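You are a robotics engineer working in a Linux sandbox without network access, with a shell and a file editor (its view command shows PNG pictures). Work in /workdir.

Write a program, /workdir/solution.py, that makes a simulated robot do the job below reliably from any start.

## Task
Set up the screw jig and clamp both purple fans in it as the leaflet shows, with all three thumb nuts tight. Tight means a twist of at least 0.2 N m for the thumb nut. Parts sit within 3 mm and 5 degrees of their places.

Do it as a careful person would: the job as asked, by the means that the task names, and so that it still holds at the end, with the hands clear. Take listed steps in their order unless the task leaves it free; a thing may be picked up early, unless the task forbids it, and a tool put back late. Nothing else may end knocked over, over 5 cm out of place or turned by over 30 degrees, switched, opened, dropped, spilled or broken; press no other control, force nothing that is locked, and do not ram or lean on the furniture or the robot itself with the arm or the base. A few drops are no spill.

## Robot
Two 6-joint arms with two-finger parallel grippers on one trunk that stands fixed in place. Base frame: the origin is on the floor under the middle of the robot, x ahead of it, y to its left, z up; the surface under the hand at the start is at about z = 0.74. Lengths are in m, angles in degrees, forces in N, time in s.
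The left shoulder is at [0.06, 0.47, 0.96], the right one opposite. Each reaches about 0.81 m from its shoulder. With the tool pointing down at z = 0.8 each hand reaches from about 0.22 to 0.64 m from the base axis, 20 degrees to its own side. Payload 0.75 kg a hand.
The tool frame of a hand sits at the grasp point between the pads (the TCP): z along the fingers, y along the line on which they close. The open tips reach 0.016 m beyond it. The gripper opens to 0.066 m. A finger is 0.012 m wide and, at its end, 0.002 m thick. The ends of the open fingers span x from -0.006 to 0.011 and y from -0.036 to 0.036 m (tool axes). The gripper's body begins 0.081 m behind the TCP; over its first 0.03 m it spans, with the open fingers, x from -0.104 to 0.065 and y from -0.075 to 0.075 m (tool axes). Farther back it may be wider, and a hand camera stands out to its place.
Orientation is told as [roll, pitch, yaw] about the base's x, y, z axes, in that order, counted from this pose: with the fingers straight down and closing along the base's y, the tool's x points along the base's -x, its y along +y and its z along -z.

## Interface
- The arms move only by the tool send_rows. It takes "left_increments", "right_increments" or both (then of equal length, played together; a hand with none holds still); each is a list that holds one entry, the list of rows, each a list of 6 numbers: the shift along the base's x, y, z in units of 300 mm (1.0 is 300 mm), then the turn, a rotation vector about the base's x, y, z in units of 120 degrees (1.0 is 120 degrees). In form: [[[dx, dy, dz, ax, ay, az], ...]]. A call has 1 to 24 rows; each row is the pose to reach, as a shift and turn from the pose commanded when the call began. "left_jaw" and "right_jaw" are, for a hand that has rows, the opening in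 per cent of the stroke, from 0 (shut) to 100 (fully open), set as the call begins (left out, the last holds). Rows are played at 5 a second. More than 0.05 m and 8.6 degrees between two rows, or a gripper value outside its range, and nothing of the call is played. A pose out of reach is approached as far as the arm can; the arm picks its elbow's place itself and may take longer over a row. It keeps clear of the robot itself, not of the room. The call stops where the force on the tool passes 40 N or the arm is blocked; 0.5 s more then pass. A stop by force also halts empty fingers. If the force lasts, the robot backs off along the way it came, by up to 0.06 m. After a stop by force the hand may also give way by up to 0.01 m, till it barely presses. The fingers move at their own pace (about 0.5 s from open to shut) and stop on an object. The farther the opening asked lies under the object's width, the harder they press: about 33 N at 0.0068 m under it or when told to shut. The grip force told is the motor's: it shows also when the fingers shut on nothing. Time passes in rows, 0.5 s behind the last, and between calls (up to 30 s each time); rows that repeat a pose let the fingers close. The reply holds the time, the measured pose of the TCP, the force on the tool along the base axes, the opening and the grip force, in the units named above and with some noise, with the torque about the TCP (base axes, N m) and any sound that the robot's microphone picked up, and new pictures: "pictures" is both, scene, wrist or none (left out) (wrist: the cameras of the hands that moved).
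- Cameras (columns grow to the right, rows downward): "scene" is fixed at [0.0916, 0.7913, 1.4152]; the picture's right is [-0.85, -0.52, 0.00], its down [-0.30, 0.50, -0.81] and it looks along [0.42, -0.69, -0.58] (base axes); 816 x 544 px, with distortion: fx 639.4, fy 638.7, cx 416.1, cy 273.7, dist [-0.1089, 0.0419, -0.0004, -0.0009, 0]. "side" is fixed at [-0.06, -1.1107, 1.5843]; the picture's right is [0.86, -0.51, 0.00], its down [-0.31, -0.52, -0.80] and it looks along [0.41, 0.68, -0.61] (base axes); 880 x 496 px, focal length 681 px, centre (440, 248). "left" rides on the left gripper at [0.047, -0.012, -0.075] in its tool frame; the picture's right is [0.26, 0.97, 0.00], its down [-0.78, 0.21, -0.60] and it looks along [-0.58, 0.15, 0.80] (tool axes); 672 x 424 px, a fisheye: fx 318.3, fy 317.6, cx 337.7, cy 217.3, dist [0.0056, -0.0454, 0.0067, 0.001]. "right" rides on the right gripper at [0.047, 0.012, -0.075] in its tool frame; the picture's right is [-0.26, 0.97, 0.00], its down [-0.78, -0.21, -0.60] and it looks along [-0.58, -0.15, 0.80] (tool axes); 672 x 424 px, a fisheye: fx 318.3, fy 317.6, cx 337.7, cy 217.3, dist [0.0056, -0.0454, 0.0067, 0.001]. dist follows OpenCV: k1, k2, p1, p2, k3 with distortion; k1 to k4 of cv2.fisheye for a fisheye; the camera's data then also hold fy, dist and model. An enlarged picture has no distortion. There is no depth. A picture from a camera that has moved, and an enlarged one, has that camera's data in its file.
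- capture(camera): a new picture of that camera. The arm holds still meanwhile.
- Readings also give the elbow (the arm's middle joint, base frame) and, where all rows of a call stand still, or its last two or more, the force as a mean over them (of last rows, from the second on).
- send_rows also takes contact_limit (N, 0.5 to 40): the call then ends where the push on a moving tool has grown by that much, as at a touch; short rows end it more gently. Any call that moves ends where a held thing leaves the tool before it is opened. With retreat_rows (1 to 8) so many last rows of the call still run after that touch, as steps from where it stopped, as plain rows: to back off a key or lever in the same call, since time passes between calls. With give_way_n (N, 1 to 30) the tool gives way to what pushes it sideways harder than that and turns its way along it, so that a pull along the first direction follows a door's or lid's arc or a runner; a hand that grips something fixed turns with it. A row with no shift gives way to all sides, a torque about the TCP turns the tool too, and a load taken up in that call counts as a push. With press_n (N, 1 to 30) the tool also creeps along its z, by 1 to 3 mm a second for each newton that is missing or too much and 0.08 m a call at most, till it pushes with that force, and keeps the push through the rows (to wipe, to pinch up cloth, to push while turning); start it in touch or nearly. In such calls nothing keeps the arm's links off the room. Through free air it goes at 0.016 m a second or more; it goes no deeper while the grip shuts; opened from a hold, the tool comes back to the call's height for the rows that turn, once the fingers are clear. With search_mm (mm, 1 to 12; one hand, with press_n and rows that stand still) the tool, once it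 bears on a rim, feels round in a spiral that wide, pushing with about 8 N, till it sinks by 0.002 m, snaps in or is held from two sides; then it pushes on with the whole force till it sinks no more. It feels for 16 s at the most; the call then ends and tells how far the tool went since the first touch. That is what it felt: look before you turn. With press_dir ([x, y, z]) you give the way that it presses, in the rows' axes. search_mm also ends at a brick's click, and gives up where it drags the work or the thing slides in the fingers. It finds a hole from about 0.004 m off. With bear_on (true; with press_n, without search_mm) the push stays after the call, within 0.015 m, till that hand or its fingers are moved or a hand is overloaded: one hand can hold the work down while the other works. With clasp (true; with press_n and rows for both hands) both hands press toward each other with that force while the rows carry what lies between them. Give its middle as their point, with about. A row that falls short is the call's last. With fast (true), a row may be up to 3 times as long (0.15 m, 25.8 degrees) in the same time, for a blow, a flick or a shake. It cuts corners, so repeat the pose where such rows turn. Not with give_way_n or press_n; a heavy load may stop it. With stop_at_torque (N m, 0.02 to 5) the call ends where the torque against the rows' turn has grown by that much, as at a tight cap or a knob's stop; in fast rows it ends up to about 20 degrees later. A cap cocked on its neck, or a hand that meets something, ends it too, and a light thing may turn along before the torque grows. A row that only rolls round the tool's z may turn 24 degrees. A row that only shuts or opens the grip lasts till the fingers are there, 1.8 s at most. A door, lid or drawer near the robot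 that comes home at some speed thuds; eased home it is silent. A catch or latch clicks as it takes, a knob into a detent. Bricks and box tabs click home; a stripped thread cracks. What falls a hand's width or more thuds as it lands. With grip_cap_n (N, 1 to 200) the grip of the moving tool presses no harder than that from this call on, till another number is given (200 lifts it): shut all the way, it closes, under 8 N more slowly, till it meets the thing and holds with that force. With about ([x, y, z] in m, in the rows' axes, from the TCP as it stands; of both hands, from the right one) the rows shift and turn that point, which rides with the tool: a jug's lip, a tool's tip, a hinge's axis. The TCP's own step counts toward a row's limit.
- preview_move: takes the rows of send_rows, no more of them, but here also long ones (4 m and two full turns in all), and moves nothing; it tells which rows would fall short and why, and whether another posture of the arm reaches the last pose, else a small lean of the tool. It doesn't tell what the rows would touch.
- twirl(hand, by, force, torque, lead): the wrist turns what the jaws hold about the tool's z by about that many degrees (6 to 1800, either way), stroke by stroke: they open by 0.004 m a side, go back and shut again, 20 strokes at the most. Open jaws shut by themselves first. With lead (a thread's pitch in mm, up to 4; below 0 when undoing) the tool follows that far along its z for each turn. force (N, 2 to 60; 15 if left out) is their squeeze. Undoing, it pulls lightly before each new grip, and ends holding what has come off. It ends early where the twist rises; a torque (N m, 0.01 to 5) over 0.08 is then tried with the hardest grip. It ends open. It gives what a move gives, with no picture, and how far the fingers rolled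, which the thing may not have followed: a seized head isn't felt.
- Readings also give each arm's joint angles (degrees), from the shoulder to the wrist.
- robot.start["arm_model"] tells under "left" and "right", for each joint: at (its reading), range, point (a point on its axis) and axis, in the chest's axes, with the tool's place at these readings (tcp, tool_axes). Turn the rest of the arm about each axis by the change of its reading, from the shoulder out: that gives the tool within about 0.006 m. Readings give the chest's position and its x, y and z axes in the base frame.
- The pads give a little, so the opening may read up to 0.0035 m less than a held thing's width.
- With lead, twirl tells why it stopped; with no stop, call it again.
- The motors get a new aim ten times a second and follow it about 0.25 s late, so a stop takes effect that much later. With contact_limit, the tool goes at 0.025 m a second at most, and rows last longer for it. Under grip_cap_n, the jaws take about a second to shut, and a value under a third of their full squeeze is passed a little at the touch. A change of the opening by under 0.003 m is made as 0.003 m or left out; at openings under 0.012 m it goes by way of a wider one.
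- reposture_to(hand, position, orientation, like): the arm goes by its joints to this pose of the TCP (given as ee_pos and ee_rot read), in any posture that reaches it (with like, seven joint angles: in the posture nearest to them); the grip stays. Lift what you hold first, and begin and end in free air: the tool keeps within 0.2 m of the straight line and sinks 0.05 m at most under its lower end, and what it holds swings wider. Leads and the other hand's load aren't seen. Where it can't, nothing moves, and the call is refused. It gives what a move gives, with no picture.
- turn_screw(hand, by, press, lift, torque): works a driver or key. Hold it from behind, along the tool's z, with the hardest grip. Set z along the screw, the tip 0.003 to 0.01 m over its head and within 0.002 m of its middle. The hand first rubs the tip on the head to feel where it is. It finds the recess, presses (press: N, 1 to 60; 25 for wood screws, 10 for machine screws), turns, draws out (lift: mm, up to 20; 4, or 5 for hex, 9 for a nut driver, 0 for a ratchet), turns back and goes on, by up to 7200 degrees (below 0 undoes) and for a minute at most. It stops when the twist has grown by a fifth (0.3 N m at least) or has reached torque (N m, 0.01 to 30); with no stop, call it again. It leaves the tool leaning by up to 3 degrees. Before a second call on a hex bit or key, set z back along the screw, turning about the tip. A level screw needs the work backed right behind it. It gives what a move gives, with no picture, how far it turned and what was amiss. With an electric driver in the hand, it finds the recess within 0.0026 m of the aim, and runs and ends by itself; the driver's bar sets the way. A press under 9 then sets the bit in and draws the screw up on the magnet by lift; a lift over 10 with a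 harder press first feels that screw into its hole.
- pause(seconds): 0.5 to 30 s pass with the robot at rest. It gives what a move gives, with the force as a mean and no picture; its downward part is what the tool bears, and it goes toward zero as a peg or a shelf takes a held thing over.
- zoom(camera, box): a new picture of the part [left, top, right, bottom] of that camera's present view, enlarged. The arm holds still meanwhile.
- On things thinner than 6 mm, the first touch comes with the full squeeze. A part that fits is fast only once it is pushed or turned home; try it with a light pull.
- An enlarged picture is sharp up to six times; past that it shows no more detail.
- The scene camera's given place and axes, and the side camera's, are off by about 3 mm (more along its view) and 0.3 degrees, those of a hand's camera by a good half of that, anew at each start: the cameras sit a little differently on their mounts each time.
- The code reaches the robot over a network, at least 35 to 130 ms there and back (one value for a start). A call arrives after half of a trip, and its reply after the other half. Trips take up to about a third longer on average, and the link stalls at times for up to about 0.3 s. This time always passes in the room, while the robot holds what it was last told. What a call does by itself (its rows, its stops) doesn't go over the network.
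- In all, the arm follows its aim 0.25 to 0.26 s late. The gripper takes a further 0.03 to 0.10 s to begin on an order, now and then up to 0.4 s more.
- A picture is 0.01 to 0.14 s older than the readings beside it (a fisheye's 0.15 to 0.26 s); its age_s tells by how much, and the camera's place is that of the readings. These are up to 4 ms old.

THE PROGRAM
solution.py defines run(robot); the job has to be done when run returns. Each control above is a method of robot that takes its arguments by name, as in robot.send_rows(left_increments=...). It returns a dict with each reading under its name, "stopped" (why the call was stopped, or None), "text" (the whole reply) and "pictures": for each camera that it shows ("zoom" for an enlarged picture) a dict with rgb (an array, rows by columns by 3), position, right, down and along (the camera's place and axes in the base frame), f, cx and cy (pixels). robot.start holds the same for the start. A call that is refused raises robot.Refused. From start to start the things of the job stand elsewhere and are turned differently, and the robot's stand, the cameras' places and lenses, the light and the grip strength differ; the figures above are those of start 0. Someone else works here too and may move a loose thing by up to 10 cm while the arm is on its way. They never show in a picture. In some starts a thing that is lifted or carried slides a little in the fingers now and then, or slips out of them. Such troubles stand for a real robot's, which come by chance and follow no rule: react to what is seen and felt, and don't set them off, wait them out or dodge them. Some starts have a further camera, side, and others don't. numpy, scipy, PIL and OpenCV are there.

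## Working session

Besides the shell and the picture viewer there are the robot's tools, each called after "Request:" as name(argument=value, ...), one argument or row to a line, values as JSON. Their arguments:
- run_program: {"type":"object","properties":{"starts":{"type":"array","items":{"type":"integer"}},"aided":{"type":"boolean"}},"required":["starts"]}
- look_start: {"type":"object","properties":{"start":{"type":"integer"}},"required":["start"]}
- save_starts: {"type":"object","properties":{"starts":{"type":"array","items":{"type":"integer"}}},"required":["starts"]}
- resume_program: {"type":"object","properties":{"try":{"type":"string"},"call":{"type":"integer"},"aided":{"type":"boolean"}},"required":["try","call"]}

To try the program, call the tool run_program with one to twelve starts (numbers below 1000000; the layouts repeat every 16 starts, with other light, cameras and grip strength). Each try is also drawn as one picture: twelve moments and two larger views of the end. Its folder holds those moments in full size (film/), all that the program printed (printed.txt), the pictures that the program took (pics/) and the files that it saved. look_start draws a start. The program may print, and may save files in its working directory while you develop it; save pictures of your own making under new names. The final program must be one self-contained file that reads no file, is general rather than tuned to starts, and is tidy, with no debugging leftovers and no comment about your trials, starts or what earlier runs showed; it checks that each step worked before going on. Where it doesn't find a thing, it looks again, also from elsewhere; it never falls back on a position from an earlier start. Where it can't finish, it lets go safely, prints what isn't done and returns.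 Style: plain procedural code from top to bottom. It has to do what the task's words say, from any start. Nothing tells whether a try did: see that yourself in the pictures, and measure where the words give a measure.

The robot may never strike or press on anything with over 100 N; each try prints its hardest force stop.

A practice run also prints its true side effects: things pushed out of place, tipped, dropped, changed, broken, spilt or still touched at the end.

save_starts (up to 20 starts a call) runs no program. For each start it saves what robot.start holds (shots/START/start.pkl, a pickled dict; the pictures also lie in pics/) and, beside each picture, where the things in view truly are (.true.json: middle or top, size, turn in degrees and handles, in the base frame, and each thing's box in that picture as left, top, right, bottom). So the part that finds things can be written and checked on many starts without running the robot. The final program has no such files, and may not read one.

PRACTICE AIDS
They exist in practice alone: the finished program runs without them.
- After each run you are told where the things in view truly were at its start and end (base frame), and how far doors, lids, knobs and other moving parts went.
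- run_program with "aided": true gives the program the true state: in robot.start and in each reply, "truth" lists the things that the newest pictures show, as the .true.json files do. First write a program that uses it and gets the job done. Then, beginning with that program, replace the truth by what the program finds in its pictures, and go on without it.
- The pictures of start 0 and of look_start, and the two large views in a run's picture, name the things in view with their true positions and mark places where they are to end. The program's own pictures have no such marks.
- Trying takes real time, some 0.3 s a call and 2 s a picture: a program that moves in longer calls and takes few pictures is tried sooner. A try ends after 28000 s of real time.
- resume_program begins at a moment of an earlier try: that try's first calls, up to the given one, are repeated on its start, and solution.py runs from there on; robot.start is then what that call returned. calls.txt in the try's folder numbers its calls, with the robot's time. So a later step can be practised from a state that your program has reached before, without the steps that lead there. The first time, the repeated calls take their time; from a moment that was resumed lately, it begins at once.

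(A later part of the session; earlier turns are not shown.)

```bash
cd /workdir && cat src/00*.py src/10_geometry.py src/20_shapes.py 2>/dev/null
```

```text
"""Sets up the screw jig and clamps both fans in it, in the order of the leaflet.

Lengths are in millimetres and poses are 4 x 4 matrices. Both arms are calibrated against the
jig plate. Every part is then located with a hand camera, picked, measured again in the fingers,
put in its place and checked there.
"""
import itertools

import cv2
import numpy as np
from scipy import ndimage
from scipy.spatial import ConvexHull
from scipy.spatial.transform import Rotation

# ---------------------------------------------------------------- poses

UP = np.array([0.0, 0.0, 1.0])
norm = np.linalg.norm


def make_pose(axes, place):
    pose = np.eye(4)
    pose[:3, :3], pose[:3, 3] = axes, place
    return pose


def shift(x, y, z):
    return make_pose(np.eye(3), (x, y, z))


def turn(axis, degrees):
    """A turn about x, y or z."""
    i, j = {'x': (1, 2), 'y': (2, 0), 'z': (0, 1)}[axis]
    pose = np.eye(4)
    pose[i, i] = pose[j, j] = np.cos(np.radians(degrees))
    pose[j, i] = np.sin(np.radians(degrees))
    pose[i, j] = -pose[j, i]
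    return pose


def invert(pose):
    return make_pose(pose[:3, :3].T, -pose[:3, 3] @ pose[:3, :3])


def apply(pose, points):
    return np.asarray(points, float) @ pose[:3, :3].T + pose[:3, 3]


def from_twist(twist, centre=np.zeros(3)):
    """The motion that turns about centre by twist[3:] (degrees) and shifts by twist[:3]."""
    axes = Rotation.from_rotvec(twist[3:], degrees=True).as_matrix()
    return make_pose(axes, twist[:3] + centre - axes @ centre)


def to_twist(motion, centre=np.zeros(3)):
    return np.r_[apply(motion, centre) - centre, Rotation.from_matrix(motion[:3, :3]).as_rotvec(degrees=True)]


def difference(goal, pose):
    """The shift and turn, in the room's axes, that bring pose to goal."""
    return to_twist(goal @ invert(pose), pose[:3, 3])


def frame_rates(frames, point):
    """How a point shifts and turns with a twist of each of the frames that carry it."""
    axes = np.array([frame[:3, :3].T for frame in frames])
    levers = point - np.array([frame[:3, 3] for frame in frames])[:, None]
    return np.block([[axes, 0 * axes], [np.radians(np.cross(axes, levers)), axes]]).reshape(-1, 6).T


def angle_between(a, b):
    return np.degrees(np.arccos(np.clip(a @ b / norm(a) / norm(b), -1, 1)))


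def bearing(vector):
    return np.degrees(np.arctan2(vector[1], vector[0]))


def wrap(degrees):
    return (degrees + 180) % 360 - 180


# ---------------------------------------------------------------- shapes
# A shape is a union of convex solids. Each row of its 'edges' holds a point, the edge's
# direction, the normals of the two faces that meet there, and the edge's sort.

SOFT, SHARP, PRINTED = 0, 1, 2
SIDES = 64


def box(xs, ys, zs):
    return np.array(list(itertools.product(xs, ys, zs)), float)


def lathe(profile, x=0, y=0):
    """A round solid from (radius, height) pairs."""
    a = np.arange(SIDES) * 2 * np.pi / SIDES
    return np.vstack([np.c_[x + r * np.cos(a), y + r * np.sin(a), np.full(SIDES, z)] for r, z in profile])


def post(x, y, radius, height):
    return lathe([(radius, 0), (radius, height - 1), (radius - 1, height)], x, y)


def rounded_bar(xs, half_width, z0, z1, radius):
    a = (np.arange(SIDES) + 0.5) * 2 * np.pi / SIDES
    y = radius * np.cos(a) + np.sign(np.cos(a)) * (half_width - radius)
    z = radius * np.sin(a) + np.where(np.sin(a) > 0, z1 - radius, z0 + radius)
    return np.vstack([np.c_[np.full(SIDES, x), y, z] for x in xs])


def stroke(corners, sort=SHARP, facing=1):
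    """Marks along a chain of points on a level face."""
    a, b = np.array(corners[:-1], float), np.array(corners[1:], float)
    return np.c_[a, b, np.tile([0, 0, facing, 0, 0, facing, sort], (len(a), 1))]


def circle(x, y, z, radius, sort=SHARP, facing=1):
    points = lathe([(radius, z)], x, y)
    return stroke(np.vstack([points, points[:1]]), sort, facing)


def bores(places, height):
    return [circle(x, y, z, r, facing=f) for x, y, r in places for z, f in ((0, -1), (height, 1))]


def hull_edges(points):
    hull = ConvexHull(points)
    face, k = np.divmod(np.arange(hull.simplices.size), 3)
    other = hull.neighbors[face, k]
    n1, n2 = hull.equations[face, :3], hull.equations[other, :3]
    bend = (n1 * n2).sum(1)
    ends = [points[hull.simplices[face, (k + i) % 3]] for i in (1, 2)]
    return np.c_[ends[0], ends[1], n1, n2, bend < 0.8][(face < other) & (bend < 0.99999)]


def sample_edges(edges, step):
    length = norm(edges[:, 3:6] - edges[:, :3], axis=1)
    count = np.ceil(length / step).astype(int)
    share = np.concatenate([(np.arange(n) + 0.5) / n for n in count])[:, None]
    rows = np.repeat(edges, count, axis=0)
    along = rows[:, 3:6] - rows[:, :3]
    return np.c_[rows[:, :3] + share * along, along / np.repeat(length, count)[:, None], rows[:, 6:]]


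def depth_outside(planes, points):
    """How far the points lie outside a solid (below zero: inside)."""
    return (points @ planes[:, :3].T + planes[:, 3]).max(-1)


def make_shape(colour, solids, marks=(), step=0.5):
    coarse = [solid[::4] if len(solid) > SIDES else solid for solid in solids]
    planes = [np.unique(ConvexHull(solid).equations.round(5), axis=0) for solid in coarse]
    edges = [sample_edges(mark, step) for mark in marks]
    for i, solid in enumerate(solids):
        rows = sample_edges(hull_edges(solid), step)
        for other in planes[:i] + planes[i + 1:]:
            rows = rows[depth_outside(other, rows[:, :3]) > 0.05]
        edges.append(rows)
    edges = np.vstack(edges)
    corners = np.vstack(coarse)
    cloud = np.vstack([corners] + [sample_edges(hull_edges(solid), 3)[:, :3] for solid in coarse])
    cloud = cloud[np.unique((cloud / 1.5).round(), axis=0, return_index=True)[1]]
    low, high = corners.min(0), corners.max(0)
    return {'colour': colour, 'planes': planes, 'cloud': cloud, 'low': low, 'high': high,
            'edges': edges[np.random.default_rng(0).permutation(len(edges))],
            'middle': (low + high) / 2, 'radius': norm(corners - (low + high) / 2, axis=1).max(),
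            'balls': [(solid.mean(0), norm(solid - solid.mean(0), axis=1).max()) for solid in coarse]}


def plate_shape():
    solids = [box((-145, 145), (-125, 125), (-16, 0)), post(0, 55, 4, 64.7), post(0, 69, 2, 49.5)]
    marks = []
    for side in (-1, 1):
        solids += [post(118 * side, -61.5, 4, 57), post(37.8 * side, -61.5, 3, 12),
                   post(86.2 * side, -61.5, 3, 12), post(75 * side, -96.5, 3, 12)]
        x = 62.1 * side + 0.35
        marks += [circle(24.7 * side, 92.3, 0, 6.3), circle(99.3 * side, 92.3, 0, 6.3), circle(x, 55, 0, 44.7, PRINTED),
                  stroke([(x - 17.9, 12, 0), (x - 17.9, -87, 0), (x + 17.9, -87, 0), (x + 17.9, 12, 0)], PRINTED)]
    return make_shape('white', solids, marks, 1)


def fan_shape():
    """The head's middle is the origin; the handle lies along -x."""
    solids = [lathe([(44.5, 1.2), (45.8, 2.3), (46.3, 4), (45.8, 5.7), (44.5, 6.8)]),
              lathe([(42.4, 0), (41.5, 22), (40.5, 30), (38.5, 35), (31, 40), (15.2, 42.2)]),
              rounded_bar((-123.4, -38), 18, 6.1, 32.1, 6.2), rounded_bar((-143, -123.4), 16.6, 13, 23, 4)]
    marks = [circle(-116.7, y, 32.1, 0.5, PRINTED) for y in (-10.5, 10.5)]
    marks += [circle(0, 0, 42.2, 15.2), stroke([(-57.4, -3, 32.1), (-57.4, 3, 32.1)], PRINTED)]
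    return make_shape('purple', solids, marks, 1)


def finger_shape(side):
    """The inner face of the tip lies at y = 0."""
    def section(z, xs, ys):
        return box(xs, np.multiply(ys, side), (z,))
    knuckle = section(-36.5, (-20, 19), (4.9, 24.3))
    root = section(-49.5, (-30, 30), (6, 26))
    shape = make_shape('black', [np.vstack([section(15.5, (-1.5, 8.35), (-0.24, 1.36)), knuckle]),
                                 np.vstack([knuckle, root, section(-60, (-29, 28), (6, 26))]),
                                 box((-21, 21), (6 * side, 26 * side), (-80, -60))])
    return dict(shape, edges=shape['edges'][shape['edges'][:, 2] > -22])


def palm_shape(side):
    """Rail, wrist and the two blocks that stand out from the hand."""
    return make_shape('black', [box((-24, 24), (-76, 76), (-106, -78)), box((-32, 32), (-28, 28), (-215, -106)),
                                box((24, 66), (-12 * side - 14, -12 * side + 14), (-100, -73)),
                                box((-112, -32), (-23, 23), (-142, -96))], step=20)


SHAPES = {
    'plate': plate_shape(),
    'leaflet': make_shape('white', [np.vstack([box((0, 290), (-210, 210), (0,)), box((144,), (-210, 210), (272,))])], step=20),
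    'rack': make_shape('blue', [box((-87.5, 87.5), (-35, 35), (0, 12))], step=1),
    'pin': make_shape('white', [lathe([(4.8, 0), (6, 1.2), (6, 38.8), (4.8, 40)])]),
    'saddle': make_shape('orange', [box((-30, -18.7), (-11, 11), (0, 17.6)), box((18.7, 30), (-11, 11), (0, 17.6)),
                                    box((-18.7, 18.7), (-11, 11), (0, 5.5))],
                         bores([(-24.2, 0, 3.35), (24.2, 0, 3.35)], 17.6)),
    'tail stop': make_shape('yellow', [box((-90, 90), (-8, 8), (0, 19.6))], bores([(-75, 0, 3.4), (75, 0, 3.4)], 19.6)),
    'fan': fan_shape(),
    'sleeve': make_shape('white', [lathe([(10, 0), (10, 32.5)])]),
    'bridge': make_shape('blue', [box((-133, 133), (-15, 15), (0, 10))],
                         bores([(x * s, 0, r) for x, r in ((118, 4.3), (72.5, 4.6), (51.5, 4.6)) for s in (-1, 1)], 10)),
    'bush': make_shape('brass', [lathe([(3.9, 0), (4.4, 0.5), (4.4, 9.5)]), lathe([(7.5, 9.5), (7.5, 19.5)])],
                       [circle(0, 0, 19.5, 4.95)]),
    'clamp bar': make_shape('red', [box((-80, 80), (-21, 21), (0, 8))], bores([(0, 0, 4.5), (0, 14, 2.7), (0, -14, 2.7)], 8)),
    'nut': make_shape('black', [lathe([(9, 0), (9, 6.8)]), lathe([(14.15, 6.8), (14.15, 18)])], [circle(0, 0, 18, 4.3)]),
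    'finger+': finger_shape(1), 'finger-': finger_shape(-1),
    'left palm': palm_shape(1), 'right palm': palm_shape(-1),
}


def thing_at(kind, pose):
    return {'kind': kind, 'pose': pose}


def middle(thing):
    return apply(thing['pose'], SHAPES[thing['kind']]['middle'])


def hand_things(hand, tool, gap):
    return [thing_at('finger+', tool @ shift(0, gap / 2, 0)), thing_at('finger-', tool @ shift(0, -gap / 2, 0)),
            thing_at(hand + ' palm', tool)]


def clearance(movers, things, enough=15.0):
    """The least distance between two groups of things, up to enough."""
    least = enough
    for mover, thing in itertools.product(movers, things):
        if norm(middle(mover) - middle(thing)) > SHAPES[mover['kind']]['radius'] + SHAPES[thing['kind']]['radius'] + least:
            continue
        for a, b in ((mover, thing), (thing, mover)):
            shape = SHAPES[b['kind']]
            points = apply(invert(b['pose']) @ a['pose'], SHAPES[a['kind']]['cloud'])
            points = points[((points > shape['low'] - least) & (points < shape['high'] + least)).all(1)]
            if len(points):
                least = min(least, *(depth_outside(planes, points).min() for planes in shape['planes']))
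        if least < 0:
            break
    return least


def first_hit(eye, points, things, swell=-0.3):
    """Where the lines of sight to the points first meet a thing: 0 at the eye, 1 at the point."""
    nearest = np.full(len(points), np.inf)
    for thing in things:
        shape, inward = SHAPES[thing['kind']], invert(thing['pose'])
        start = apply(inward, eye)
        rays = apply(inward, points) - start
        units = rays / norm(rays, axis=1)[:, None]
        for planes, (centre, radius) in zip(shape['planes'], shape['balls']):
            ahead = units @ (centre - start)
            close = np.flatnonzero(((centre - start) ** 2).sum() - np.maximum(ahead, 0) ** 2 < (radius + 1) ** 2)
            if len(close):
                rate = rays[close] @ planes[:, :3].T + 1e-12
                cross = (swell - planes[:, :3] @ start - planes[:, 3]) / rate
                enter, leave = np.where(rate < 0, cross, 0).max(1), np.where(rate > 0, cross, np.inf).min(1)
                nearest[close] = np.minimum(nearest[close], np.where(enter < leave, enter, np.inf))
    return nearest
```

```bash
cd /workdir && cat src/30_vision.py src/40_arms.py
```

```text
# ---------------------------------------------------------------- fitting shapes to pictures
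# A view is a picture with its camera's pose in the room and the hand's own shapes.

HUES = {'red': (-20, 13, 0.28), 'orange': (10, 43, 0.28), 'yellow': (36, 72, 0.2), 'brass': (24, 122, 0.26),
        'blue': (204, 238, 0.25), 'purple': (248, 315, 0.16), 'table': (135, 182, 0.24)}
RANDOM = np.random.default_rng(0)


def project(view, points):
    x, y, z = np.moveaxis(apply(invert(view['pose']), points), -1, 0)
    if view.get('model') == 'fisheye':
        radius = np.hypot(x, y) + 1e-9
        off_axis = np.minimum(np.arctan2(radius, z), 1.3)
        scale = off_axis * np.polyval([*view['dist'][3::-1], 1], off_axis ** 2) / radius
    else:
        scale = 1 / np.maximum(z, 1)
    return np.stack([x * scale * view['f'] + view['cx'], y * scale * view.get('fy', view['f']) + view['cy']], -1)


def sight_lines(view, pixels):
    """Unit vectors in the room's axes."""
    flat = (pixels - np.array([view['cx'], view['cy']])) / [view['f'], view.get('fy', view['f'])]
    radius = norm(flat, axis=-1, keepdims=True) + 1e-9
    off_axis = np.arctan(radius)
    if view.get('model') == 'fisheye':
        for _ in range(8):
            off_axis = np.minimum(radius / np.polyval([*view['dist'][3::-1], 1], off_axis ** 2), 1.3)
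    return np.concatenate([flat / radius * np.sin(off_axis), np.cos(off_axis)], -1) @ view['pose'][:3, :3].T


def on_level(view, pixels, height):
    eye, lines = view['pose'][:3, 3], sight_lines(view, pixels)
    return eye + lines * (height - eye[2]) / np.minimum(lines[..., 2:], -0.01)


def in_picture(view, pixels):
    inside = ((pixels > 4) & (pixels < np.array(view['rgb'].shape[1::-1]) - 5)).all(-1)
    if view.get('model') == 'fisheye':
        inside &= norm(pixels - [view['cx'], view['cy']], axis=-1) < 0.98 * view['f']
    return inside


def lookup(image, pixels):
    columns = np.clip(pixels[..., 0] + 0.5, 0, image.shape[1] - 1).astype(int)
    return image[np.clip(pixels[..., 1] + 0.5, 0, image.shape[0] - 1).astype(int), columns]


def tint(view, colour):
    """For each pixel, how far it has this colour (0 to 1)."""
    def above(values, limit, width):
        return np.clip((values - limit) / width + 0.5, 0, 1)
    smooth = cv2.GaussianBlur(view['rgb'].astype(np.float32) / 255, (0, 0), 0.8)
    hue, saturation, value = cv2.split(cv2.cvtColor(smooth, cv2.COLOR_RGB2HSV))
    if colour == 'white':
        return above(-saturation, -0.21, 0.08) * above(value, 0.33, 0.12)
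    if colour == 'black':
        return above(-saturation * value, -0.065, 0.03) * above(-value, -0.55, 0.1)
    low, high, least = HUES[colour]
    off = np.abs(wrap(hue - (low + high) / 2))
    return above(-off, (low - high) / 2, 6) * above(saturation + 0.5 * np.maximum(value - 0.85, 0), least, 0.08)


def pixel_rates(view, points):
    """The points' pixels, and how these change as the points move along x, y and z."""
    pixels = project(view, points)
    return pixels, np.stack([(project(view, points + 0.01 * axis) - pixels) / 0.01 for axis in np.eye(3)], -1)


def outline(view, things, others, spacing=3):
    """The edges of the things that the view should show: point, direction, way out of the silhouette, sort."""
    eye, rows = view['pose'][:3, 3], []
    for thing in things:
        edges, axes = SHAPES[thing['kind']]['edges'], thing['pose'][:3, :3]
        to_eye = apply(invert(thing['pose']), eye) - edges[:, :3]
        front1, front2 = (edges[:, 6:9] * to_eye).sum(1) > 0, (edges[:, 9:12] * to_eye).sum(1) > 0
        shown = (front1 != front2) | (front1 & (edges[:, 12] != SOFT))
        edges, contour = edges[shown], (front1 != front2)[shown, None]
        outward = contour * (edges[:, 6:9] + edges[:, 9:12]) @ axes.T
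        rows.append(np.c_[apply(thing['pose'], edges[:, :3]), edges[:, 3:6] @ axes.T, outward, edges[:, 12]])
    rows = np.vstack(rows)
    rows = rows[np.argsort(~rows[:, 6:9].any(1), kind='stable')]
    pixels = project(view, rows[:, :3])
    kept = np.flatnonzero(in_picture(view, pixels))
    rows = rows[kept[np.unique(pixels[kept] // spacing @ [1, 1000], return_index=True)[1]]]
    hiders = [other for other in view['hand'] if all(other is not thing for thing in things)]
    rows = rows[(first_hit(eye, rows[:, :3], things + others) > 1) & (first_hit(eye, rows[:, :3], hiders, 0.7) > 1)]
    across = np.cross(rows[:, 3:6], rows[:, :3] - eye)
    across *= (np.sign((across * rows[:, 6:9]).sum(1)) / (norm(across, axis=1) + 1e-9))[:, None]
    rows[:, 6:9] = across * np.isinf(first_hit(eye, rows[:, :3] + 0.8 * across, things))[:, None]
    return rows


def linearise(view, rows, centre, basis):
    """Pixels, normals and silhouette sides of the edges, and how the pixels follow each twist of the basis."""
    pixels, rates = pixel_rates(view, rows[:, :3])
    normals = np.einsum('nij,nj->ni', rates, rows[:, 3:6])[:, ::-1] * [-1, 1]
    normals /= norm(normals, axis=1)[:, None] + 1e-9
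    sides = np.sign(np.einsum('ni,nij,nj->n', normals, rates, rows[:, 6:9]))
    motions = basis[:3].T + np.cross(np.radians(basis[3:].T), (rows[:, :3] - centre)[:, None])
    return pixels, normals, sides, np.einsum('nij,nkj->nik', rates, motions)


def moved(things, motion):
    return [thing_at(thing['kind'], motion @ thing['pose']) for thing in things]


def cue_maps(view, colour, low, high, scale):
    """Directed edge strength and colour slope in a part of the picture."""
    crop = cv2.resize(view['rgb'][low[1]:high[1], low[0]:high[0]], None, fx=scale, fy=scale, interpolation=cv2.INTER_AREA)
    smooth = cv2.GaussianBlur(np.sqrt(crop.astype(np.float32) + 12) * 20, (0, 0), 0.8)
    gx, gy = cv2.Sobel(smooth, cv2.CV_32F, 1, 0) / 8, cv2.Sobel(smooth, cv2.CV_32F, 0, 1) / 8
    cos2, sin2 = (gx * gx - gy * gy).mean(2), (2 * gx * gy).mean(2)
    strength = 3 * (np.hypot(cos2, sin2) + 25)
    share = tint({'rgb': crop}, colour)
    return cv2.merge([cos2 / strength, sin2 / strength,
                      cv2.Sobel(share, cv2.CV_32F, 1, 0) / -8, cv2.Sobel(share, cv2.CV_32F, 0, 1) / -8])


def search(view, things, others, centre, basis):
    """A random search that narrows down on the best agreement of edges and colour."""
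    guess, spread, maps = np.zeros(basis.shape[1]), np.eye(basis.shape[1]), None
    for step in range(9):
        motion = from_twist(basis @ guess, centre)
        if step % 3 == 0:
            rows = outline(view, moved(things, motion), others)
            rows, drawn_at = rows[RANDOM.permutation(len(rows))[:240]], motion
        if len(rows) < 8:
            break
        now = motion @ invert(drawn_at)
        edges = np.c_[apply(now, rows[:, :3]), rows[:, 3:6] @ now[:3, :3].T, rows[:, 6:9] @ now[:3, :3].T]
        pixels, normals, sides, rates = linearise(view, edges, apply(motion, centre), basis)
        doubt = np.sqrt(np.mean(np.einsum('ni,nik,kl,njl,nj->n', normals, rates, spread, rates, normals)))
        if maps is None:
            low = np.maximum(pixels.min(0) - 4 * doubt - 15, 0).astype(int)
            scale = min(1, max(0.3, 9 / doubt))
            maps = cue_maps(view, SHAPES[things[0]['kind']]['colour'], low, (pixels.max(0) + 4 * doubt + 15).astype(int), scale)
        blur = np.clip(0.45 * doubt * scale, 0.7, 12)
        weights = np.c_[normals[:, 0] ** 2 - normals[:, 1] ** 2, 2 * normals.prod(1), normals * sides[:, None]]
        tries = RANDOM.standard_normal((600, len(guess))) @ np.linalg.cholesky(spread).T
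        tries[0] = 0
        places = (pixels - low + 0.5 + np.tensordot(tries, rates, (1, 2))) * scale - 0.5
        places = places.astype(np.float32)
        cues = cv2.remap(cv2.GaussianBlur(maps, (0, 0), blur), places[..., 0], places[..., 1], cv2.INTER_LINEAR)
        scores = cues.reshape(600, -1) @ weights.ravel() * (1 + blur) / len(rows) - 0.004 * ((guess + tries) ** 2).sum(1)
        best = tries[np.argsort(-scores)[:20]]
        guess = guess + best[0]
        spread = 0.6 * (best - best[0]).T @ (best - best[0]) / 20 + 0.05 * spread
    return guess


def edge_offsets(view, pixels, normals, printed, reach):
    """How far along each normal the nearest clear edge or printed line lies, and how clear it is."""
    steps = np.arange(-2 * reach - 8, 2 * reach + 9) / 2
    profiles = 0
    for side in (-1, 0, 1):
        places = (pixels + side * normals[:, ::-1] * [1, -1])[:, None] + steps[:, None] * normals[:, None]
        places = places.astype(np.float32)
        profiles = profiles + cv2.remap(view['rgb'], places[..., 0], places[..., 1], cv2.INTER_LINEAR,
                                        borderMode=cv2.BORDER_REPLICATE) / 3
    grey = profiles.mean(2)
    ridge = 6 * ndimage.gaussian_filter1d(grey, 2, 1, 2) - np.abs(ndimage.gaussian_filter1d(grey, 2, 1, 1))
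    slope = 2 * np.sqrt((ndimage.gaussian_filter1d(profiles, 1.4, 1, 1) ** 2).mean(2))
    strength = np.where(printed[:, None], ridge, slope)
    before, here, after = strength[:, 5:-7], strength[:, 6:-6], strength[:, 7:-5]
    scores = ((here >= before) & (here > after) & (here > 2.5)) * np.sqrt(np.abs(here)) * np.exp(-(steps[6:-6] / reach) ** 2)
    pick = np.arange(len(pixels)), scores.argmax(1)
    a, b, c = before[pick], here[pick], after[pick]
    return steps[6:-6][pick[1]] + 0.25 * (a - c) / np.minimum(a - 2 * b + c, -1e-6), (scores[pick] > 0) * b * b / (b * b + 36)


def doubt_about(thing, frame, sigmas):
    """The covariance of a thing's twist, from six standard deviations along and about a frame's axes."""
    columns = frame_rates([frame], middle(thing)) * sigmas
    return columns @ columns.T


def fit(view, things, others, doubt):
    """Moves the things together, within the doubt about the first one, till their edges lie on the picture's."""
    centre, basis = middle(things[0]), np.linalg.cholesky(doubt + 1e-8 * np.eye(6))
    guess = search(view, things, others, centre, basis)
    result = {'motion': np.eye(4), 'share': 0.0, 'count': 0, 'surprise': 0.0}
    for reach in (6, 4, 3, 2, 2):
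        motion = from_twist(basis @ guess, centre)
        rows = outline(view, moved(things, motion), others)
        if len(rows) < 8:
            return result
        pixels, normals, _, rates = linearise(view, rows, apply(motion, centre), basis)
        offsets, clear = edge_offsets(view, pixels, normals, rows[:, 9] == PRINTED, reach)
        rates, change = np.einsum('ni,nik->nk', normals, rates), np.zeros(6)
        for width in np.array([0.7, 0.5, 0.35, 0.35]) * reach:
            weights = clear / (1 + ((offsets - rates @ change) / width) ** 2) ** 2
            knowledge = rates.T @ (rates * weights[:, None])
            change = np.linalg.solve(knowledge + np.eye(6), rates.T @ (weights * offsets) - guess)
        guess = guess + change
    agree = (np.abs(offsets - rates @ change) < 1) & (clear > 0.2)
    motion = from_twist(basis @ guess, centre)
    return {'motion': motion, 'share': agree.mean(), 'count': agree.sum(), 'surprise': norm(guess),
            'centre': apply(motion, centre), 'covariance': basis @ np.linalg.inv(knowledge + np.eye(6)) @ basis.T}


def overlap(view, thing, others):
    """How well the thing's silhouette matches its colour in the picture, and how much of it is in view."""
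    shape, eye = SHAPES[thing['kind']], view['pose'][:3, 3]
    corners = project(view, apply(thing['pose'], shape['cloud']))
    low, high = corners.min(0), corners.max(0)
    rim = 3 + 0.15 * (high - low).min()
    pixels = np.stack(np.meshgrid(*np.linspace(low - rim, high + rim, 48).T), -1).reshape(-1, 2)
    points = eye + sight_lines(view, pixels)
    own = first_hit(eye, points, [thing], 0)
    covered = np.isfinite(own)
    free = in_picture(view, pixels) & np.isinf(first_hit(eye, points, view['hand'], 1))
    if (covered & free).sum() < 20:
        return 0.0, 0.0
    alike = [other for other in others if SHAPES[other['kind']]['colour'] == shape['colour']]
    free &= np.where(covered, first_hit(eye, points, others) >= own, np.isinf(first_hit(eye, points, alike, 1)))
    near = ndimage.binary_dilation(covered.reshape(48, 48), iterations=5).ravel()
    coloured = lookup(tint(view, shape['colour']), pixels) > 0.5
    match = (covered & coloured & free).sum() / max(1, ((covered | coloured & near) & free).sum())
    return match, (covered & free).sum() / covered.sum()



def best_fit(view, things, others, doubt, enough=0.8, tries=3):
    results = []
    while len(results) < tries and not any(result['share'] > enough for result in results):
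        results.append(fit(view, things, others, doubt))
    return max(results, key=lambda result: result['share'] * result['count'])

# ---------------------------------------------------------------- the arms and their errors
# An arm's errors are a twist for each of its seven frames, a local twist of the tool, and the
# flex of each joint under the hand's weight. A Kalman filter learns them from the plate.

HANDS = ('left', 'right')
SIDE = {'left': 1, 'right': -1}
ARMS = {hand: {} for hand in HANDS}
JOINT_AXES = 'zyyxyx'
JOINT_COLUMNS = [6 * i + 3 + 'xyz'.index(axis) for i, axis in enumerate(JOINT_AXES)]
LIMITS = np.array([(-170, 170), (-95, 66), (-85, 85), (-168, 168), (-100, 120), (-168, 168)]).T
FLANGE = shift(200, 0, 0) @ turn('y', 90)
LINKS = [np.eye(4), shift(59.55, 0, 300), shift(300, 0, 0), np.eye(4), np.eye(4), FLANGE]
UPPER_ARM, FOREARM, ELBOW_SET = np.hypot(59.55, 300), 300, np.degrees(np.arctan2(59.55, 300))
DOWN = np.diag([-1.0, 1, -1, 1])
LOCAL, FLEX = slice(42, 48), slice(48, 54)
LOCAL_DOUBT = np.array([0.4, 0.4, 0.4, 0.08, 0.08, 0.08])


def shoulder_of(hand):
    return shift(60, 470 * SIDE[hand], 960)


def chain(base, links, joints):
    frames = [base]
    for axis, link, angle in zip(JOINT_AXES, links, joints):
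        frames.append(frames[-1] @ turn(axis, angle) @ link)
    return frames


def joint_rates(frames, point):
    return frame_rates(frames, point)[:, JOINT_COLUMNS]


def read_frames(hand, joints):
    """The arm as its motors tell it."""
    return chain(shoulder_of(hand), LINKS, joints)


def joint_loads(hand, joints):
    frames = read_frames(hand, joints)
    return -joint_rates(frames, apply(frames[6], (0, 0, -100)))[2] / 5


def true_frames(hand, joints):
    arm = ARMS[hand]
    return chain(arm['base'], arm['links'], joints + arm['errors'][FLEX] * joint_loads(hand, joints))


def set_errors(hand, errors):
    twists = [from_twist(twist) for twist in errors[:48].reshape(8, 6)]
    links = [link @ twist for link, twist in zip(LINKS, twists[1:])]
    links[5] = links[5] @ twists[7]
    ARMS[hand].update(errors=errors, base=shoulder_of(hand) @ twists[0], links=links)


def forget_errors(hand):
    doubts = np.r_[20, 20, 4, 0.3, 0.3, 0, np.tile([1, 1, 1, 0.15, 0.15, 0.15], 5), 1.5, 1.5, 1.5, 0.3, 0.3, 0.3,
                   LOCAL_DOUBT, 0, 0.5, 0.5, 0.5, 0.5, 0]
    doubts[JOINT_COLUMNS] = 2.5
    ARMS[hand]['doubt'] = np.diag(doubts ** 2)
    set_errors(hand, np.zeros(54))


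def error_rates(hand, joints, point):
    frames = true_frames(hand, joints)
    rates = frame_rates(frames + frames[6:], point)
    return np.c_[rates, rates[:, JOINT_COLUMNS] * joint_loads(hand, joints)]


def tool_doubt(hand, joints, point):
    rates = error_rates(hand, joints, point)
    return rates @ ARMS[hand]['doubt'] @ rates.T


def fade_local_error(hand, travel):
    """What was learnt at one posture counts for less after the joints have travelled."""
    arm, keep = ARMS[hand], np.ones(54)
    keep[LOCAL] = np.exp(-travel / 30)
    arm['doubt'] = arm['doubt'] * np.outer(keep, keep)
    arm['doubt'][LOCAL, LOCAL] += np.diag((1 - keep[LOCAL] ** 2) * LOCAL_DOUBT ** 2)
    set_errors(hand, arm['errors'] * keep)


def learn_errors(hand, joints, tool, point, covariance):
    """Takes in a measured pose of the tool; the covariance is that of its twist about the point."""
    arm = ARMS[hand]
    before, doubt = arm['errors'], arm['doubt']
    for _ in range(4):
        rates = error_rates(hand, joints, point)
        miss = to_twist(tool @ invert(true_frames(hand, joints)[6]), point)
        gain = doubt @ rates.T @ np.linalg.inv(rates @ doubt @ rates.T + covariance)
        set_errors(hand, before + gain @ (miss + rates @ (arm['errors'] - before)))
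    doubt = doubt - gain @ rates @ doubt
    arm['doubt'] = (doubt + doubt.T) / 2


def ideal_joints(tool):
    """The joints of an arm without errors for a pose counted from its shoulder, and the wrist's distance."""
    wrist = tool[:3, 3] - 200 * tool[:3, 2]
    reach = norm(wrist)
    bend = np.arccos(np.clip((reach ** 2 - UPPER_ARM ** 2 - FOREARM ** 2) / (2 * UPPER_ARM * FOREARM), -1, 1))
    lean = np.arctan2(norm(wrist[:2]), wrist[2]) - np.arctan2(FOREARM * np.sin(bend), UPPER_ARM + FOREARM * np.cos(bend))
    joints = [bearing(wrist), np.degrees(lean) - ELBOW_SET, np.degrees(bend) + ELBOW_SET - 90]
    rest = (turn('z', joints[0]) @ turn('y', joints[1] + joints[2]))[:3, :3].T @ tool[:3, :3] @ FLANGE[:3, :3].T
    wrist_joints = np.arctan2([rest[1, 0], norm(rest[0, 1:]), rest[0, 1]], [-rest[2, 0], rest[0, 0], rest[0, 2]])
    return np.r_[joints, np.degrees(wrist_joints)], reach


def rough_joints(hand, tool):
    arm = ARMS[hand]
    joints, reach = ideal_joints(invert(arm['base']) @ tool)
    joints[1:] -= arm['errors'][JOINT_COLUMNS[1:]]
    return joints, reach


def joints_for(hand, tool):
    """The readings at which the tool truly has this pose."""
    joints = rough_joints(hand, tool)[0]
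    for _ in range(3):
        frames = true_frames(hand, joints)
        rates = joint_rates(frames, frames[6][:3, 3])
        joints = joints + np.linalg.solve(rates.T @ rates + 0.002 * np.eye(6), rates.T @ difference(tool, frames[6]))
    return joints


def read_pose(hand, reply):
    axes = Rotation.from_euler('xyz', reply[hand + '_ee_rot'], degrees=True).as_matrix()
    return make_pose(axes, np.multiply(reply[hand + '_ee_pos'], 1000)) @ DOWN


def read_joints(hand, reply):
    """The joint angles, refined by the readings of the tool and the elbow."""
    told, side = reply[hand + '_joint angles'], -SIDE[hand]
    joints = np.array([side * told[0], told[1], told[3] - 90, side * told[4], told[5], side * told[6]])
    frames = read_frames(hand, joints)
    elbow = frames[2][:3, 3]
    rates = np.vstack([joint_rates(frames, frames[6][:3, 3]), joint_rates(frames, elbow)[:3] * [1, 1, 0, 0, 0, 0], np.eye(6)])
    misses = np.r_[difference(read_pose(hand, reply), frames[6]), np.multiply(reply[hand + '_elbow'], 1000) - elbow, np.zeros(6)]
    weights = 1 / np.repeat([0.1, 0.04, 0.1, 0.04, 0.04], 3)
    return joints + np.linalg.lstsq(rates * weights[:, None], misses * weights, rcond=None)[0]
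```

```bash
cd /workdir && cat src/50_motion.py src/60_scene.py
```

```text
# ---------------------------------------------------------------- moving
# A joint trails its aim by a lag that depends on the way it last moved. The aims allow for
# these lags, and for a trim that takes up whatever error the readings still show.

WORLD = {}
STROKE = 66
ROW_UNITS = np.repeat([300, 120], 3)
LAGS_ON, LAGS_BACK = (-0.12, 0.21, 0, -0.08, -0.05, -0.12), (0.12, 1.4, 0.6, 0.08, 0.25, 0.14)
TURN_BACK = np.array([0.08, 0.3, 0.15, 0.1, 0.1, 0.1])
SIDEWAYS = np.array([1, 1, 0, 0, 0, 1])


def take_readings(reply):
    for hand, arm in ARMS.items():
        if hand + '_joint angles' in reply:
            joints = read_joints(hand, reply)
            fade_local_error(hand, norm(joints - arm.get('joints', joints)))
            arm.update(joints=joints, gap=1000 * reply[hand + '_grip_width'], force=np.array(reply[hand + '_ft_force']))


def command(control, **arguments):
    reply = getattr(WORLD['robot'], control)(**arguments)
    take_readings(reply)
    return reply


def tool_of(hand):
    return true_frames(hand, ARMS[hand]['joints'])[6]


def aim_for(hand, joints, way):
    lags = np.where(way > 0, LAGS_ON, LAGS_BACK)
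    lags[1] *= joint_loads(hand, joints)[1]
    pose = read_frames(hand, joints - lags)[6]
    return from_twist(ARMS[hand]['trim'], pose[:3, 3]) @ pose


def guess_aim(hand):
    """At the start and after a stop, only the readings tell what the arm aims at."""
    arm = ARMS[hand]
    arm.update(trim=np.zeros(6), way=np.ones(6))
    arm['aim'] = aim_for(hand, arm['joints'], arm['way'])


def poses_between(first, last, length, angle=8):
    twist = difference(last, first)
    count = int(max(norm(twist[:3]) / length, norm(twist[3:]) / angle)) + 1
    return [from_twist(twist * (i + 1) / count, first[:3, 3]) @ first for i in range(count)]


def play(hand, aims, **options):
    """Sends aims as rows. Tells whether all of them were played."""
    arm = ARMS[hand]
    for first in range(0, len(aims), 20):
        rows = [(difference(aim, arm['aim']) / ROW_UNITS).tolist() for aim in aims[first:first + 20]]
        stopped = command('send_rows', **{hand + '_increments': [rows]}, **options)['stopped']
        arm['aim'] = aims[first:first + 20][-1]
        if stopped or 'press_n' in options:
            guess_aim(hand)
        if stopped:
            return False
    return True


def joint_steps(hand, first, last, pace):
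    """Even steps of the joints in which the tool goes about pace millimetres or 7 degrees at most."""
    poses = [read_frames(hand, joints)[6] for joints in np.linspace(first, last, 5)]
    twists = np.array([difference(b, a) for a, b in zip(poses, poses[1:])])
    count = int(4 * max(norm(twists[:, :3], axis=1).max() / pace, norm(twists[:, 3:], axis=1).max() / 7)) + 1
    return list(np.linspace(first, last, count + 1)[1:])


def follow(hand, path, pace=40, learn=1, **options):
    """Moves through a list of joint readings. learn tells which parts of the miss at the end go into the trim."""
    arm = ARMS[hand]
    aims, last, furthest = [arm['aim']], arm['joints'], arm['joints']
    for goal in path:
        for step in joint_steps(hand, last, goal, pace):
            arm['way'] = np.where((step - furthest) * arm['way'] < -TURN_BACK, -arm['way'], arm['way'])
            furthest = np.where((step - furthest) * arm['way'] > 0, step, furthest)
            aims += poses_between(aims[-1], aim_for(hand, step, arm['way']), 49, 8.4)
        last = goal
    if not play(hand, aims[1:] + aims[-1:], **options):
        return False
    if arm['way'][1] > 0:
        reached = arm['joints'] + np.eye(6)[1] * (last[1] - furthest[1])
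        miss = difference(read_frames(hand, last)[6], read_frames(hand, reached)[6])
        arm['trim'] = arm['trim'] + np.clip(miss * np.repeat([0.75, 0.5], 3) * learn, -8, 8)
    return True


def line_to(hand, goal, start=None):
    """Joints along the straight way to a pose of the tool."""
    return [joints_for(hand, pose) for pose in poses_between(tool_of(hand) if start is None else start, goal, 15, 6)]


def set_gap(hand, gap, **options):
    play(hand, [ARMS[hand]['aim']], **{hand + '_jaw': 100 * min(gap, STROKE) / STROKE}, **options)


# ---------------------------------------------------------------- looking

def placed(view):
    """The view with its camera and fingers where the arm's present errors put them."""
    tool = true_frames(view['owner'], view['joints'])[6]
    return dict(view, tool=tool, pose=tool @ ARMS[view['owner']]['mount'], hand=hand_things(view['owner'], tool, view['gap'])[:2])


def view_of(hand, picture):
    return placed(dict(picture, owner=hand, joints=ARMS[hand]['joints'], gap=ARMS[hand]['gap']))


def look(hand):
    return view_of(hand, command('capture', camera=hand)['pictures'][hand])


def look_closely(view, points):
    """An enlarged picture of these points, from where the view was taken."""
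    pixels, size = project(view, points), np.array(view['rgb'].shape[1::-1]) - 1
    half = np.clip(0.5 * np.ptp(pixels, axis=0).max() + 12, 56, 200)
    centre = np.clip((pixels.min(0) + pixels.max(0)) / 2, half, size - half)
    corners = np.r_[centre - half, centre + half].astype(int).tolist()
    return view_of(view['owner'], command('zoom', camera=view['owner'], box=corners)['pictures']['zoom'])


def find_mount(hand, picture):
    """Corrects the camera's place on the hand by where it sees the fingers."""
    arm = ARMS[hand]
    given = make_pose(np.array([picture['right'], picture['down'], picture['along']]).T, np.multiply(picture['position'], 1000))
    mount = from_twist(to_twist(invert(read_frames(hand, arm['joints'])[6]) @ given))
    fingers = hand_things(hand, np.eye(4), arm['gap'])[:2]
    best = best_fit(dict(picture, pose=mount, hand=[]), fingers, [], doubt_about(fingers[0], mount, (2, 2, 2, 0.03, 0.03, 0.03)))
    arm['mount'] = invert(best['motion']) @ mount
    return best['share'] > 0.5


def wake_up(robot):
    WORLD.update(robot=robot)
    for hand in HANDS:
        ARMS[hand].clear()
        forget_errors(hand)
    take_readings(robot.start)
    for hand in HANDS:
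        guess_aim(hand)
        find_mount(hand, robot.start['pictures'][hand])

# ---------------------------------------------------------------- what stands where
# WORLD holds the plate's pose, the leaflet, the loose things and the parts that are in place.
# A loose thing has a rest: its pose over a level frame on the ground below its middle.

TABLE, PLATE_TOP = 740, 758
WORKPLACE = np.array([(120, -720), (850, 720)])
LYING = turn('y', 90)
COUNTS = {'pin': 4, 'saddle': 2, 'tail stop': 1, 'fan': 2, 'sleeve': 2, 'bridge': 1, 'bush': 4, 'clamp bar': 1, 'nut': 3}


def resting(kind, axes=np.eye(4)):
    points = apply(axes, SHAPES[kind]['cloud'])
    return shift(*-(points.min(0) + points.max(0))[:2] / 2, -points[:, 2].min()) @ axes


RESTS = {kind: [resting(kind)] for kind in [*COUNTS, 'rack']}
RESTS['fan'] = [resting('fan', turn('y', -3.7))]
for round_kind in ('pin', 'sleeve', 'bush'):
    RESTS[round_kind].append(resting(round_kind, LYING))


def level(pose, height):
    return shift(*pose[:2, 3], height) @ turn('z', bearing(pose[:3, 0]))


def loose_thing(kind, rest, ground):
    return {'kind': kind, 'pose': ground @ rest, 'rest': rest, 'height': ground[2, 3]}


def ground_of(thing):
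    return level(thing['pose'] @ invert(thing['rest']), thing['height'])


def plate():
    return thing_at('plate', WORLD['plate'])


def seated():
    return moved(WORLD['seated'], WORLD['plate'])


def everything(*but):
    return [thing for thing in [plate(), *seated(), *WORLD['fixed'], *WORLD['loose']] if all(thing is not other for other in but)]


def held_things(hand, tool):
    held = ARMS[hand].get('held')
    return moved([held], tool) if held else []


def covered_by(view, things, swell):
    """The pixels that the things cover."""
    size = view['rgb'].shape[1::-1]
    pixels = np.stack(np.meshgrid(*(np.arange(1.5, n, 4) for n in size)), -1)
    eye = view['pose'][:3, 3]
    hits = np.isfinite(first_hit(eye, eye + sight_lines(view, pixels.reshape(-1, 2)), things, swell))
    hits = hits.reshape(pixels.shape[:2]) | ~in_picture(view, pixels)
    return cv2.resize(hits.astype(np.float32), size) > 0.2


def scan(views, grid, height, inside, outside):
    """Of a grid of x, y and yaw, the level frame whose inside points look whitest and whose outside ones least so."""
    x, y, yaw = (values.reshape(-1, 1) for values in np.meshgrid(*grid))
    local = np.vstack([inside, outside])
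    flat = (local[:, 0] + 1j * local[:, 1]) * np.exp(1j * np.radians(yaw)) + x + 1j * y
    points = np.stack([flat.real, flat.imag, 0 * x + local[:, 2] + height], -1)
    scores = 0
    for view in views:
        votes = (tint(view, 'white') - 0.5) * ~covered_by(view, view['hand'], 1)
        scores = scores + lookup(votes, project(view, points))
    weights = np.r_[np.full(len(inside), 1 / len(inside)), np.full(len(outside), -1 / len(outside))]
    best = np.argmax(scores @ weights)
    return shift(x[best, 0], y[best, 0], height) @ turn('z', yaw[best, 0])


def by_plate_in_view(views, pose):
    return sorted(views, key=lambda view: -len(outline(view, [thing_at('plate', pose)], [], 6)))


def spot_plate(views):
    """Finds the plate anywhere on the table: the view that shows it best, its pose there and the fit."""
    inside = box(np.linspace(-125, 125, 5), np.linspace(-105, 105, 4), (0,))
    outside = np.vstack([box((-170, 170), (-100, -35, 35, 100), (-18,)), box((-120, -40, 40, 120), (-150, 150), (-18,))])
    seed = scan(views, (np.arange(300, 700, 20), np.arange(-300, 301, 20), np.arange(0, 180, 10)), PLATE_TOP, inside, outside)
    for view in by_plate_in_view(views, seed)[:3] * 2:
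        for yaw in (0, 180, 90, 270):
            guess = thing_at('plate', seed @ turn('z', yaw))
            doubt = doubt_about(guess, view['tool'], (5, 5, 5, 2.5, 2.5, 2.5)) + doubt_about(guess, seed, (12, 12, 1, 0, 0, 4))
            result = fit(view, [guess], moved(WORLD['seated'], guess['pose']), doubt)
            if result['share'] > 0.78 and result['count'] > 200:
                return view, result['motion'] @ guess['pose'], result
    return None


def learn_from_plate(view, seen, result):
    back = WORLD['plate'] @ invert(seen)
    covariance = 9 * result['covariance'] + np.diag([0.05, 0.05, 0.05, 0.01, 0.01, 0.01]) ** 2
    learn_errors(view['owner'], view['joints'], back @ view['tool'], apply(back, result['centre']), covariance)


def lock_on_plate(view, least=100):
    """Corrects the arm's errors by where the view shows the plate. Tells whether it could."""
    view, hand = placed(view), view['owner']
    doubt = 4 * tool_doubt(hand, view['joints'], middle(plate())) + doubt_about(plate(), view['tool'], (0.5, 0.5, 0.5, 0.1, 0.1, 0.1))
    result = best_fit(view, [plate()], seated() + WORLD['loose'] + held_things(hand, view['tool']), doubt)
    good = result['share'] > 0.65 and result['count'] >= least
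    say('  lock', hand, good, result['share'], result['count'], result['surprise'], to_twist(result['motion'], view['tool'][:3, 3]))
    if good:
        learn_from_plate(view, result['motion'] @ WORLD['plate'], result)
    return good


def spot_leaflet(views):
    """The leaflet's lower part shows white against the table. Its frame lies under the middle of its foot."""
    def on_card(across, up):
        return box((0,), across, up) @ np.array([[0, 0, 0], [0, 1, 0], [0.468, 0, 0.884]])
    inside = np.vstack([on_card(np.linspace(-195, 195, 8), (12, 60)), on_card((-198, 198), (110, 160))])
    outside = np.vstack([box((-18,), np.linspace(-190, 190, 10), (0,)), on_card((-228, 228), (10, 50, 90, 130))])
    x, y = WORLD['plate'][:2, 3]
    pose = scan(views, (x + np.arange(130, 400, 15), y + np.arange(-240, 241, 20), np.arange(-45, 46, 5)), TABLE, inside, outside)
    fine = np.linspace(-1, 1, 9)
    pose = scan(views, (pose[0, 3] + 16 * fine, pose[1, 3] + 24 * fine, bearing(pose[:3, 0]) + 6 * fine), TABLE, inside, outside)
    return thing_at('leaflet', pose)


def patches(view):
    """The patches of a part's colour in the workplace: distance, colour and pixels."""
    fixed = covered_by(view, WORLD['fixed'], 8) | covered_by(view, view['hand'] + held_things(view['owner'], view['tool']), 1)
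    jig = covered_by(view, [plate()], 3)
    ground = (tint(view, 'table') > 0.5) | jig
    found = []
    for colour in {SHAPES[kind]['colour'] for kind in RESTS}:
        mask = (tint(view, colour) > 0.5) & ~fixed & ~(jig & (colour in ('white', 'black')))
        mask = cv2.morphologyEx(mask.astype(np.uint8), cv2.MORPH_CLOSE, np.ones((3, 3)))
        count, labels, stats, centres = cv2.connectedComponentsWithStats(cv2.morphologyEx(mask, cv2.MORPH_OPEN, np.ones((2, 2))))
        for label in np.flatnonzero(stats[1:, cv2.CC_STAT_AREA] > 30) + 1:
            place = on_level(view, centres[label], TABLE + 10)
            distance = norm(place - view['pose'][:3, 3])
            if (place[:2] < WORKPLACE[0]).any() or (place[:2] > WORKPLACE[1]).any() or distance > 560:
                continue
            patch = (labels == label).astype(np.uint8)
            ring = (cv2.dilate(patch, np.ones((11, 11))) > cv2.dilate(patch, np.ones((5, 5)))) & ~fixed
            if ring.any() and ground[ring].mean() > 0.5:
                cut = (cv2.dilate(patch, np.ones((5, 5))).astype(bool) & fixed).any()
                found.append((distance + 300 * cut, colour, np.argwhere(patch)[:, ::-1].astype(float)))
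    return found


def ground_height(place):
    return PLATE_TOP if (np.abs(apply(invert(WORLD['plate']), place)[:2]) < (145, 125)).all() else TABLE


def refit(view, thing, sigmas, others):
    """A loose thing where the view shows it, the fit, and how well it matches."""
    ground = ground_of(thing)
    guess = dict(thing, pose=ground @ thing['rest'])
    result = best_fit(view, [guess], others, doubt_about(guess, ground, sigmas), 0.65, 2)
    guess['pose'] = result['motion'] @ guess['pose']
    return guess, result, overlap(view, guess, others)


def identify(view, colour, pixels):
    """The part that best explains a patch of colour, if any does."""
    best, best_score, others = None, 1.15, everything()
    height = ground_height(on_level(view, pixels.mean(0), PLATE_TOP + 8))
    area = cv2.contourArea(cv2.convexHull(pixels.astype(np.float32)))
    for kind in (kind for kind in RESTS if SHAPES[kind]['colour'] == colour):
        for rest in RESTS[kind]:
            size = np.ptp(apply(rest, SHAPES[kind]['cloud']), axis=0)
            flat = on_level(view, pixels, height + 0.6 * size[2])[:, :2]
            axis = np.linalg.eigh(np.cov(flat.T))[1]
            centre = axis @ ((flat @ axis).min(0) + (flat @ axis).max(0)) / 2
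            for yaw in (0, 180) if kind == 'fan' or rest is RESTS['bush'][1] else (0,):
                guess = loose_thing(kind, rest, shift(*centre, height) @ turn('z', bearing(axis[:, 1]) + yaw))
                outer = cv2.convexHull(project(view, apply(guess['pose'], SHAPES[kind]['cloud'])).astype(np.float32))
                if not 0.45 < area / cv2.contourArea(outer) < 1.7:
                    continue
                thing, result, (match, shown) = refit(view, guess, (2 + size[0] / 25, 2 + size[1] / 25, 1.5, 0.3, 0.3, 5), others)
                score = match + 0.7 * result['share'] - 0.1 * (rest is not RESTS[kind][0])
                if score > best_score and shown > 0.7 and match > 0.62:
                    best, best_score = thing, score
    return best


def notice(views):
    """Adds the things that the views show and that are not known yet, the nearest first."""
    found = [(rank, view, colour, pixels) for view in views for rank, colour, pixels in patches(view)]
    for _, view, colour, pixels in sorted(found, key=lambda patch: patch[0]):
        eye = view['pose'][:3, 3]
        hues = ('yellow', 'brass', 'orange') if colour in ('yellow', 'brass', 'orange') else (colour,)
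        known = [thing for thing in seated() + WORLD['loose'] if SHAPES[thing['kind']]['colour'] in hues
                 or (thing['kind'] in ('fan', 'rack') and colour in ('white', 'black'))]
        if np.isfinite(first_hit(eye, eye + sight_lines(view, pixels[::1 + len(pixels) // 60]), known, 5)).mean() > 0.6:
            continue
        thing = identify(view, colour, pixels)
        if thing and clearance([thing], WORLD['loose'] + seated(), 1) > -2:
            WORLD['loose'].append(thing)
            say('  noticed', thing['kind'], middle(thing))
```

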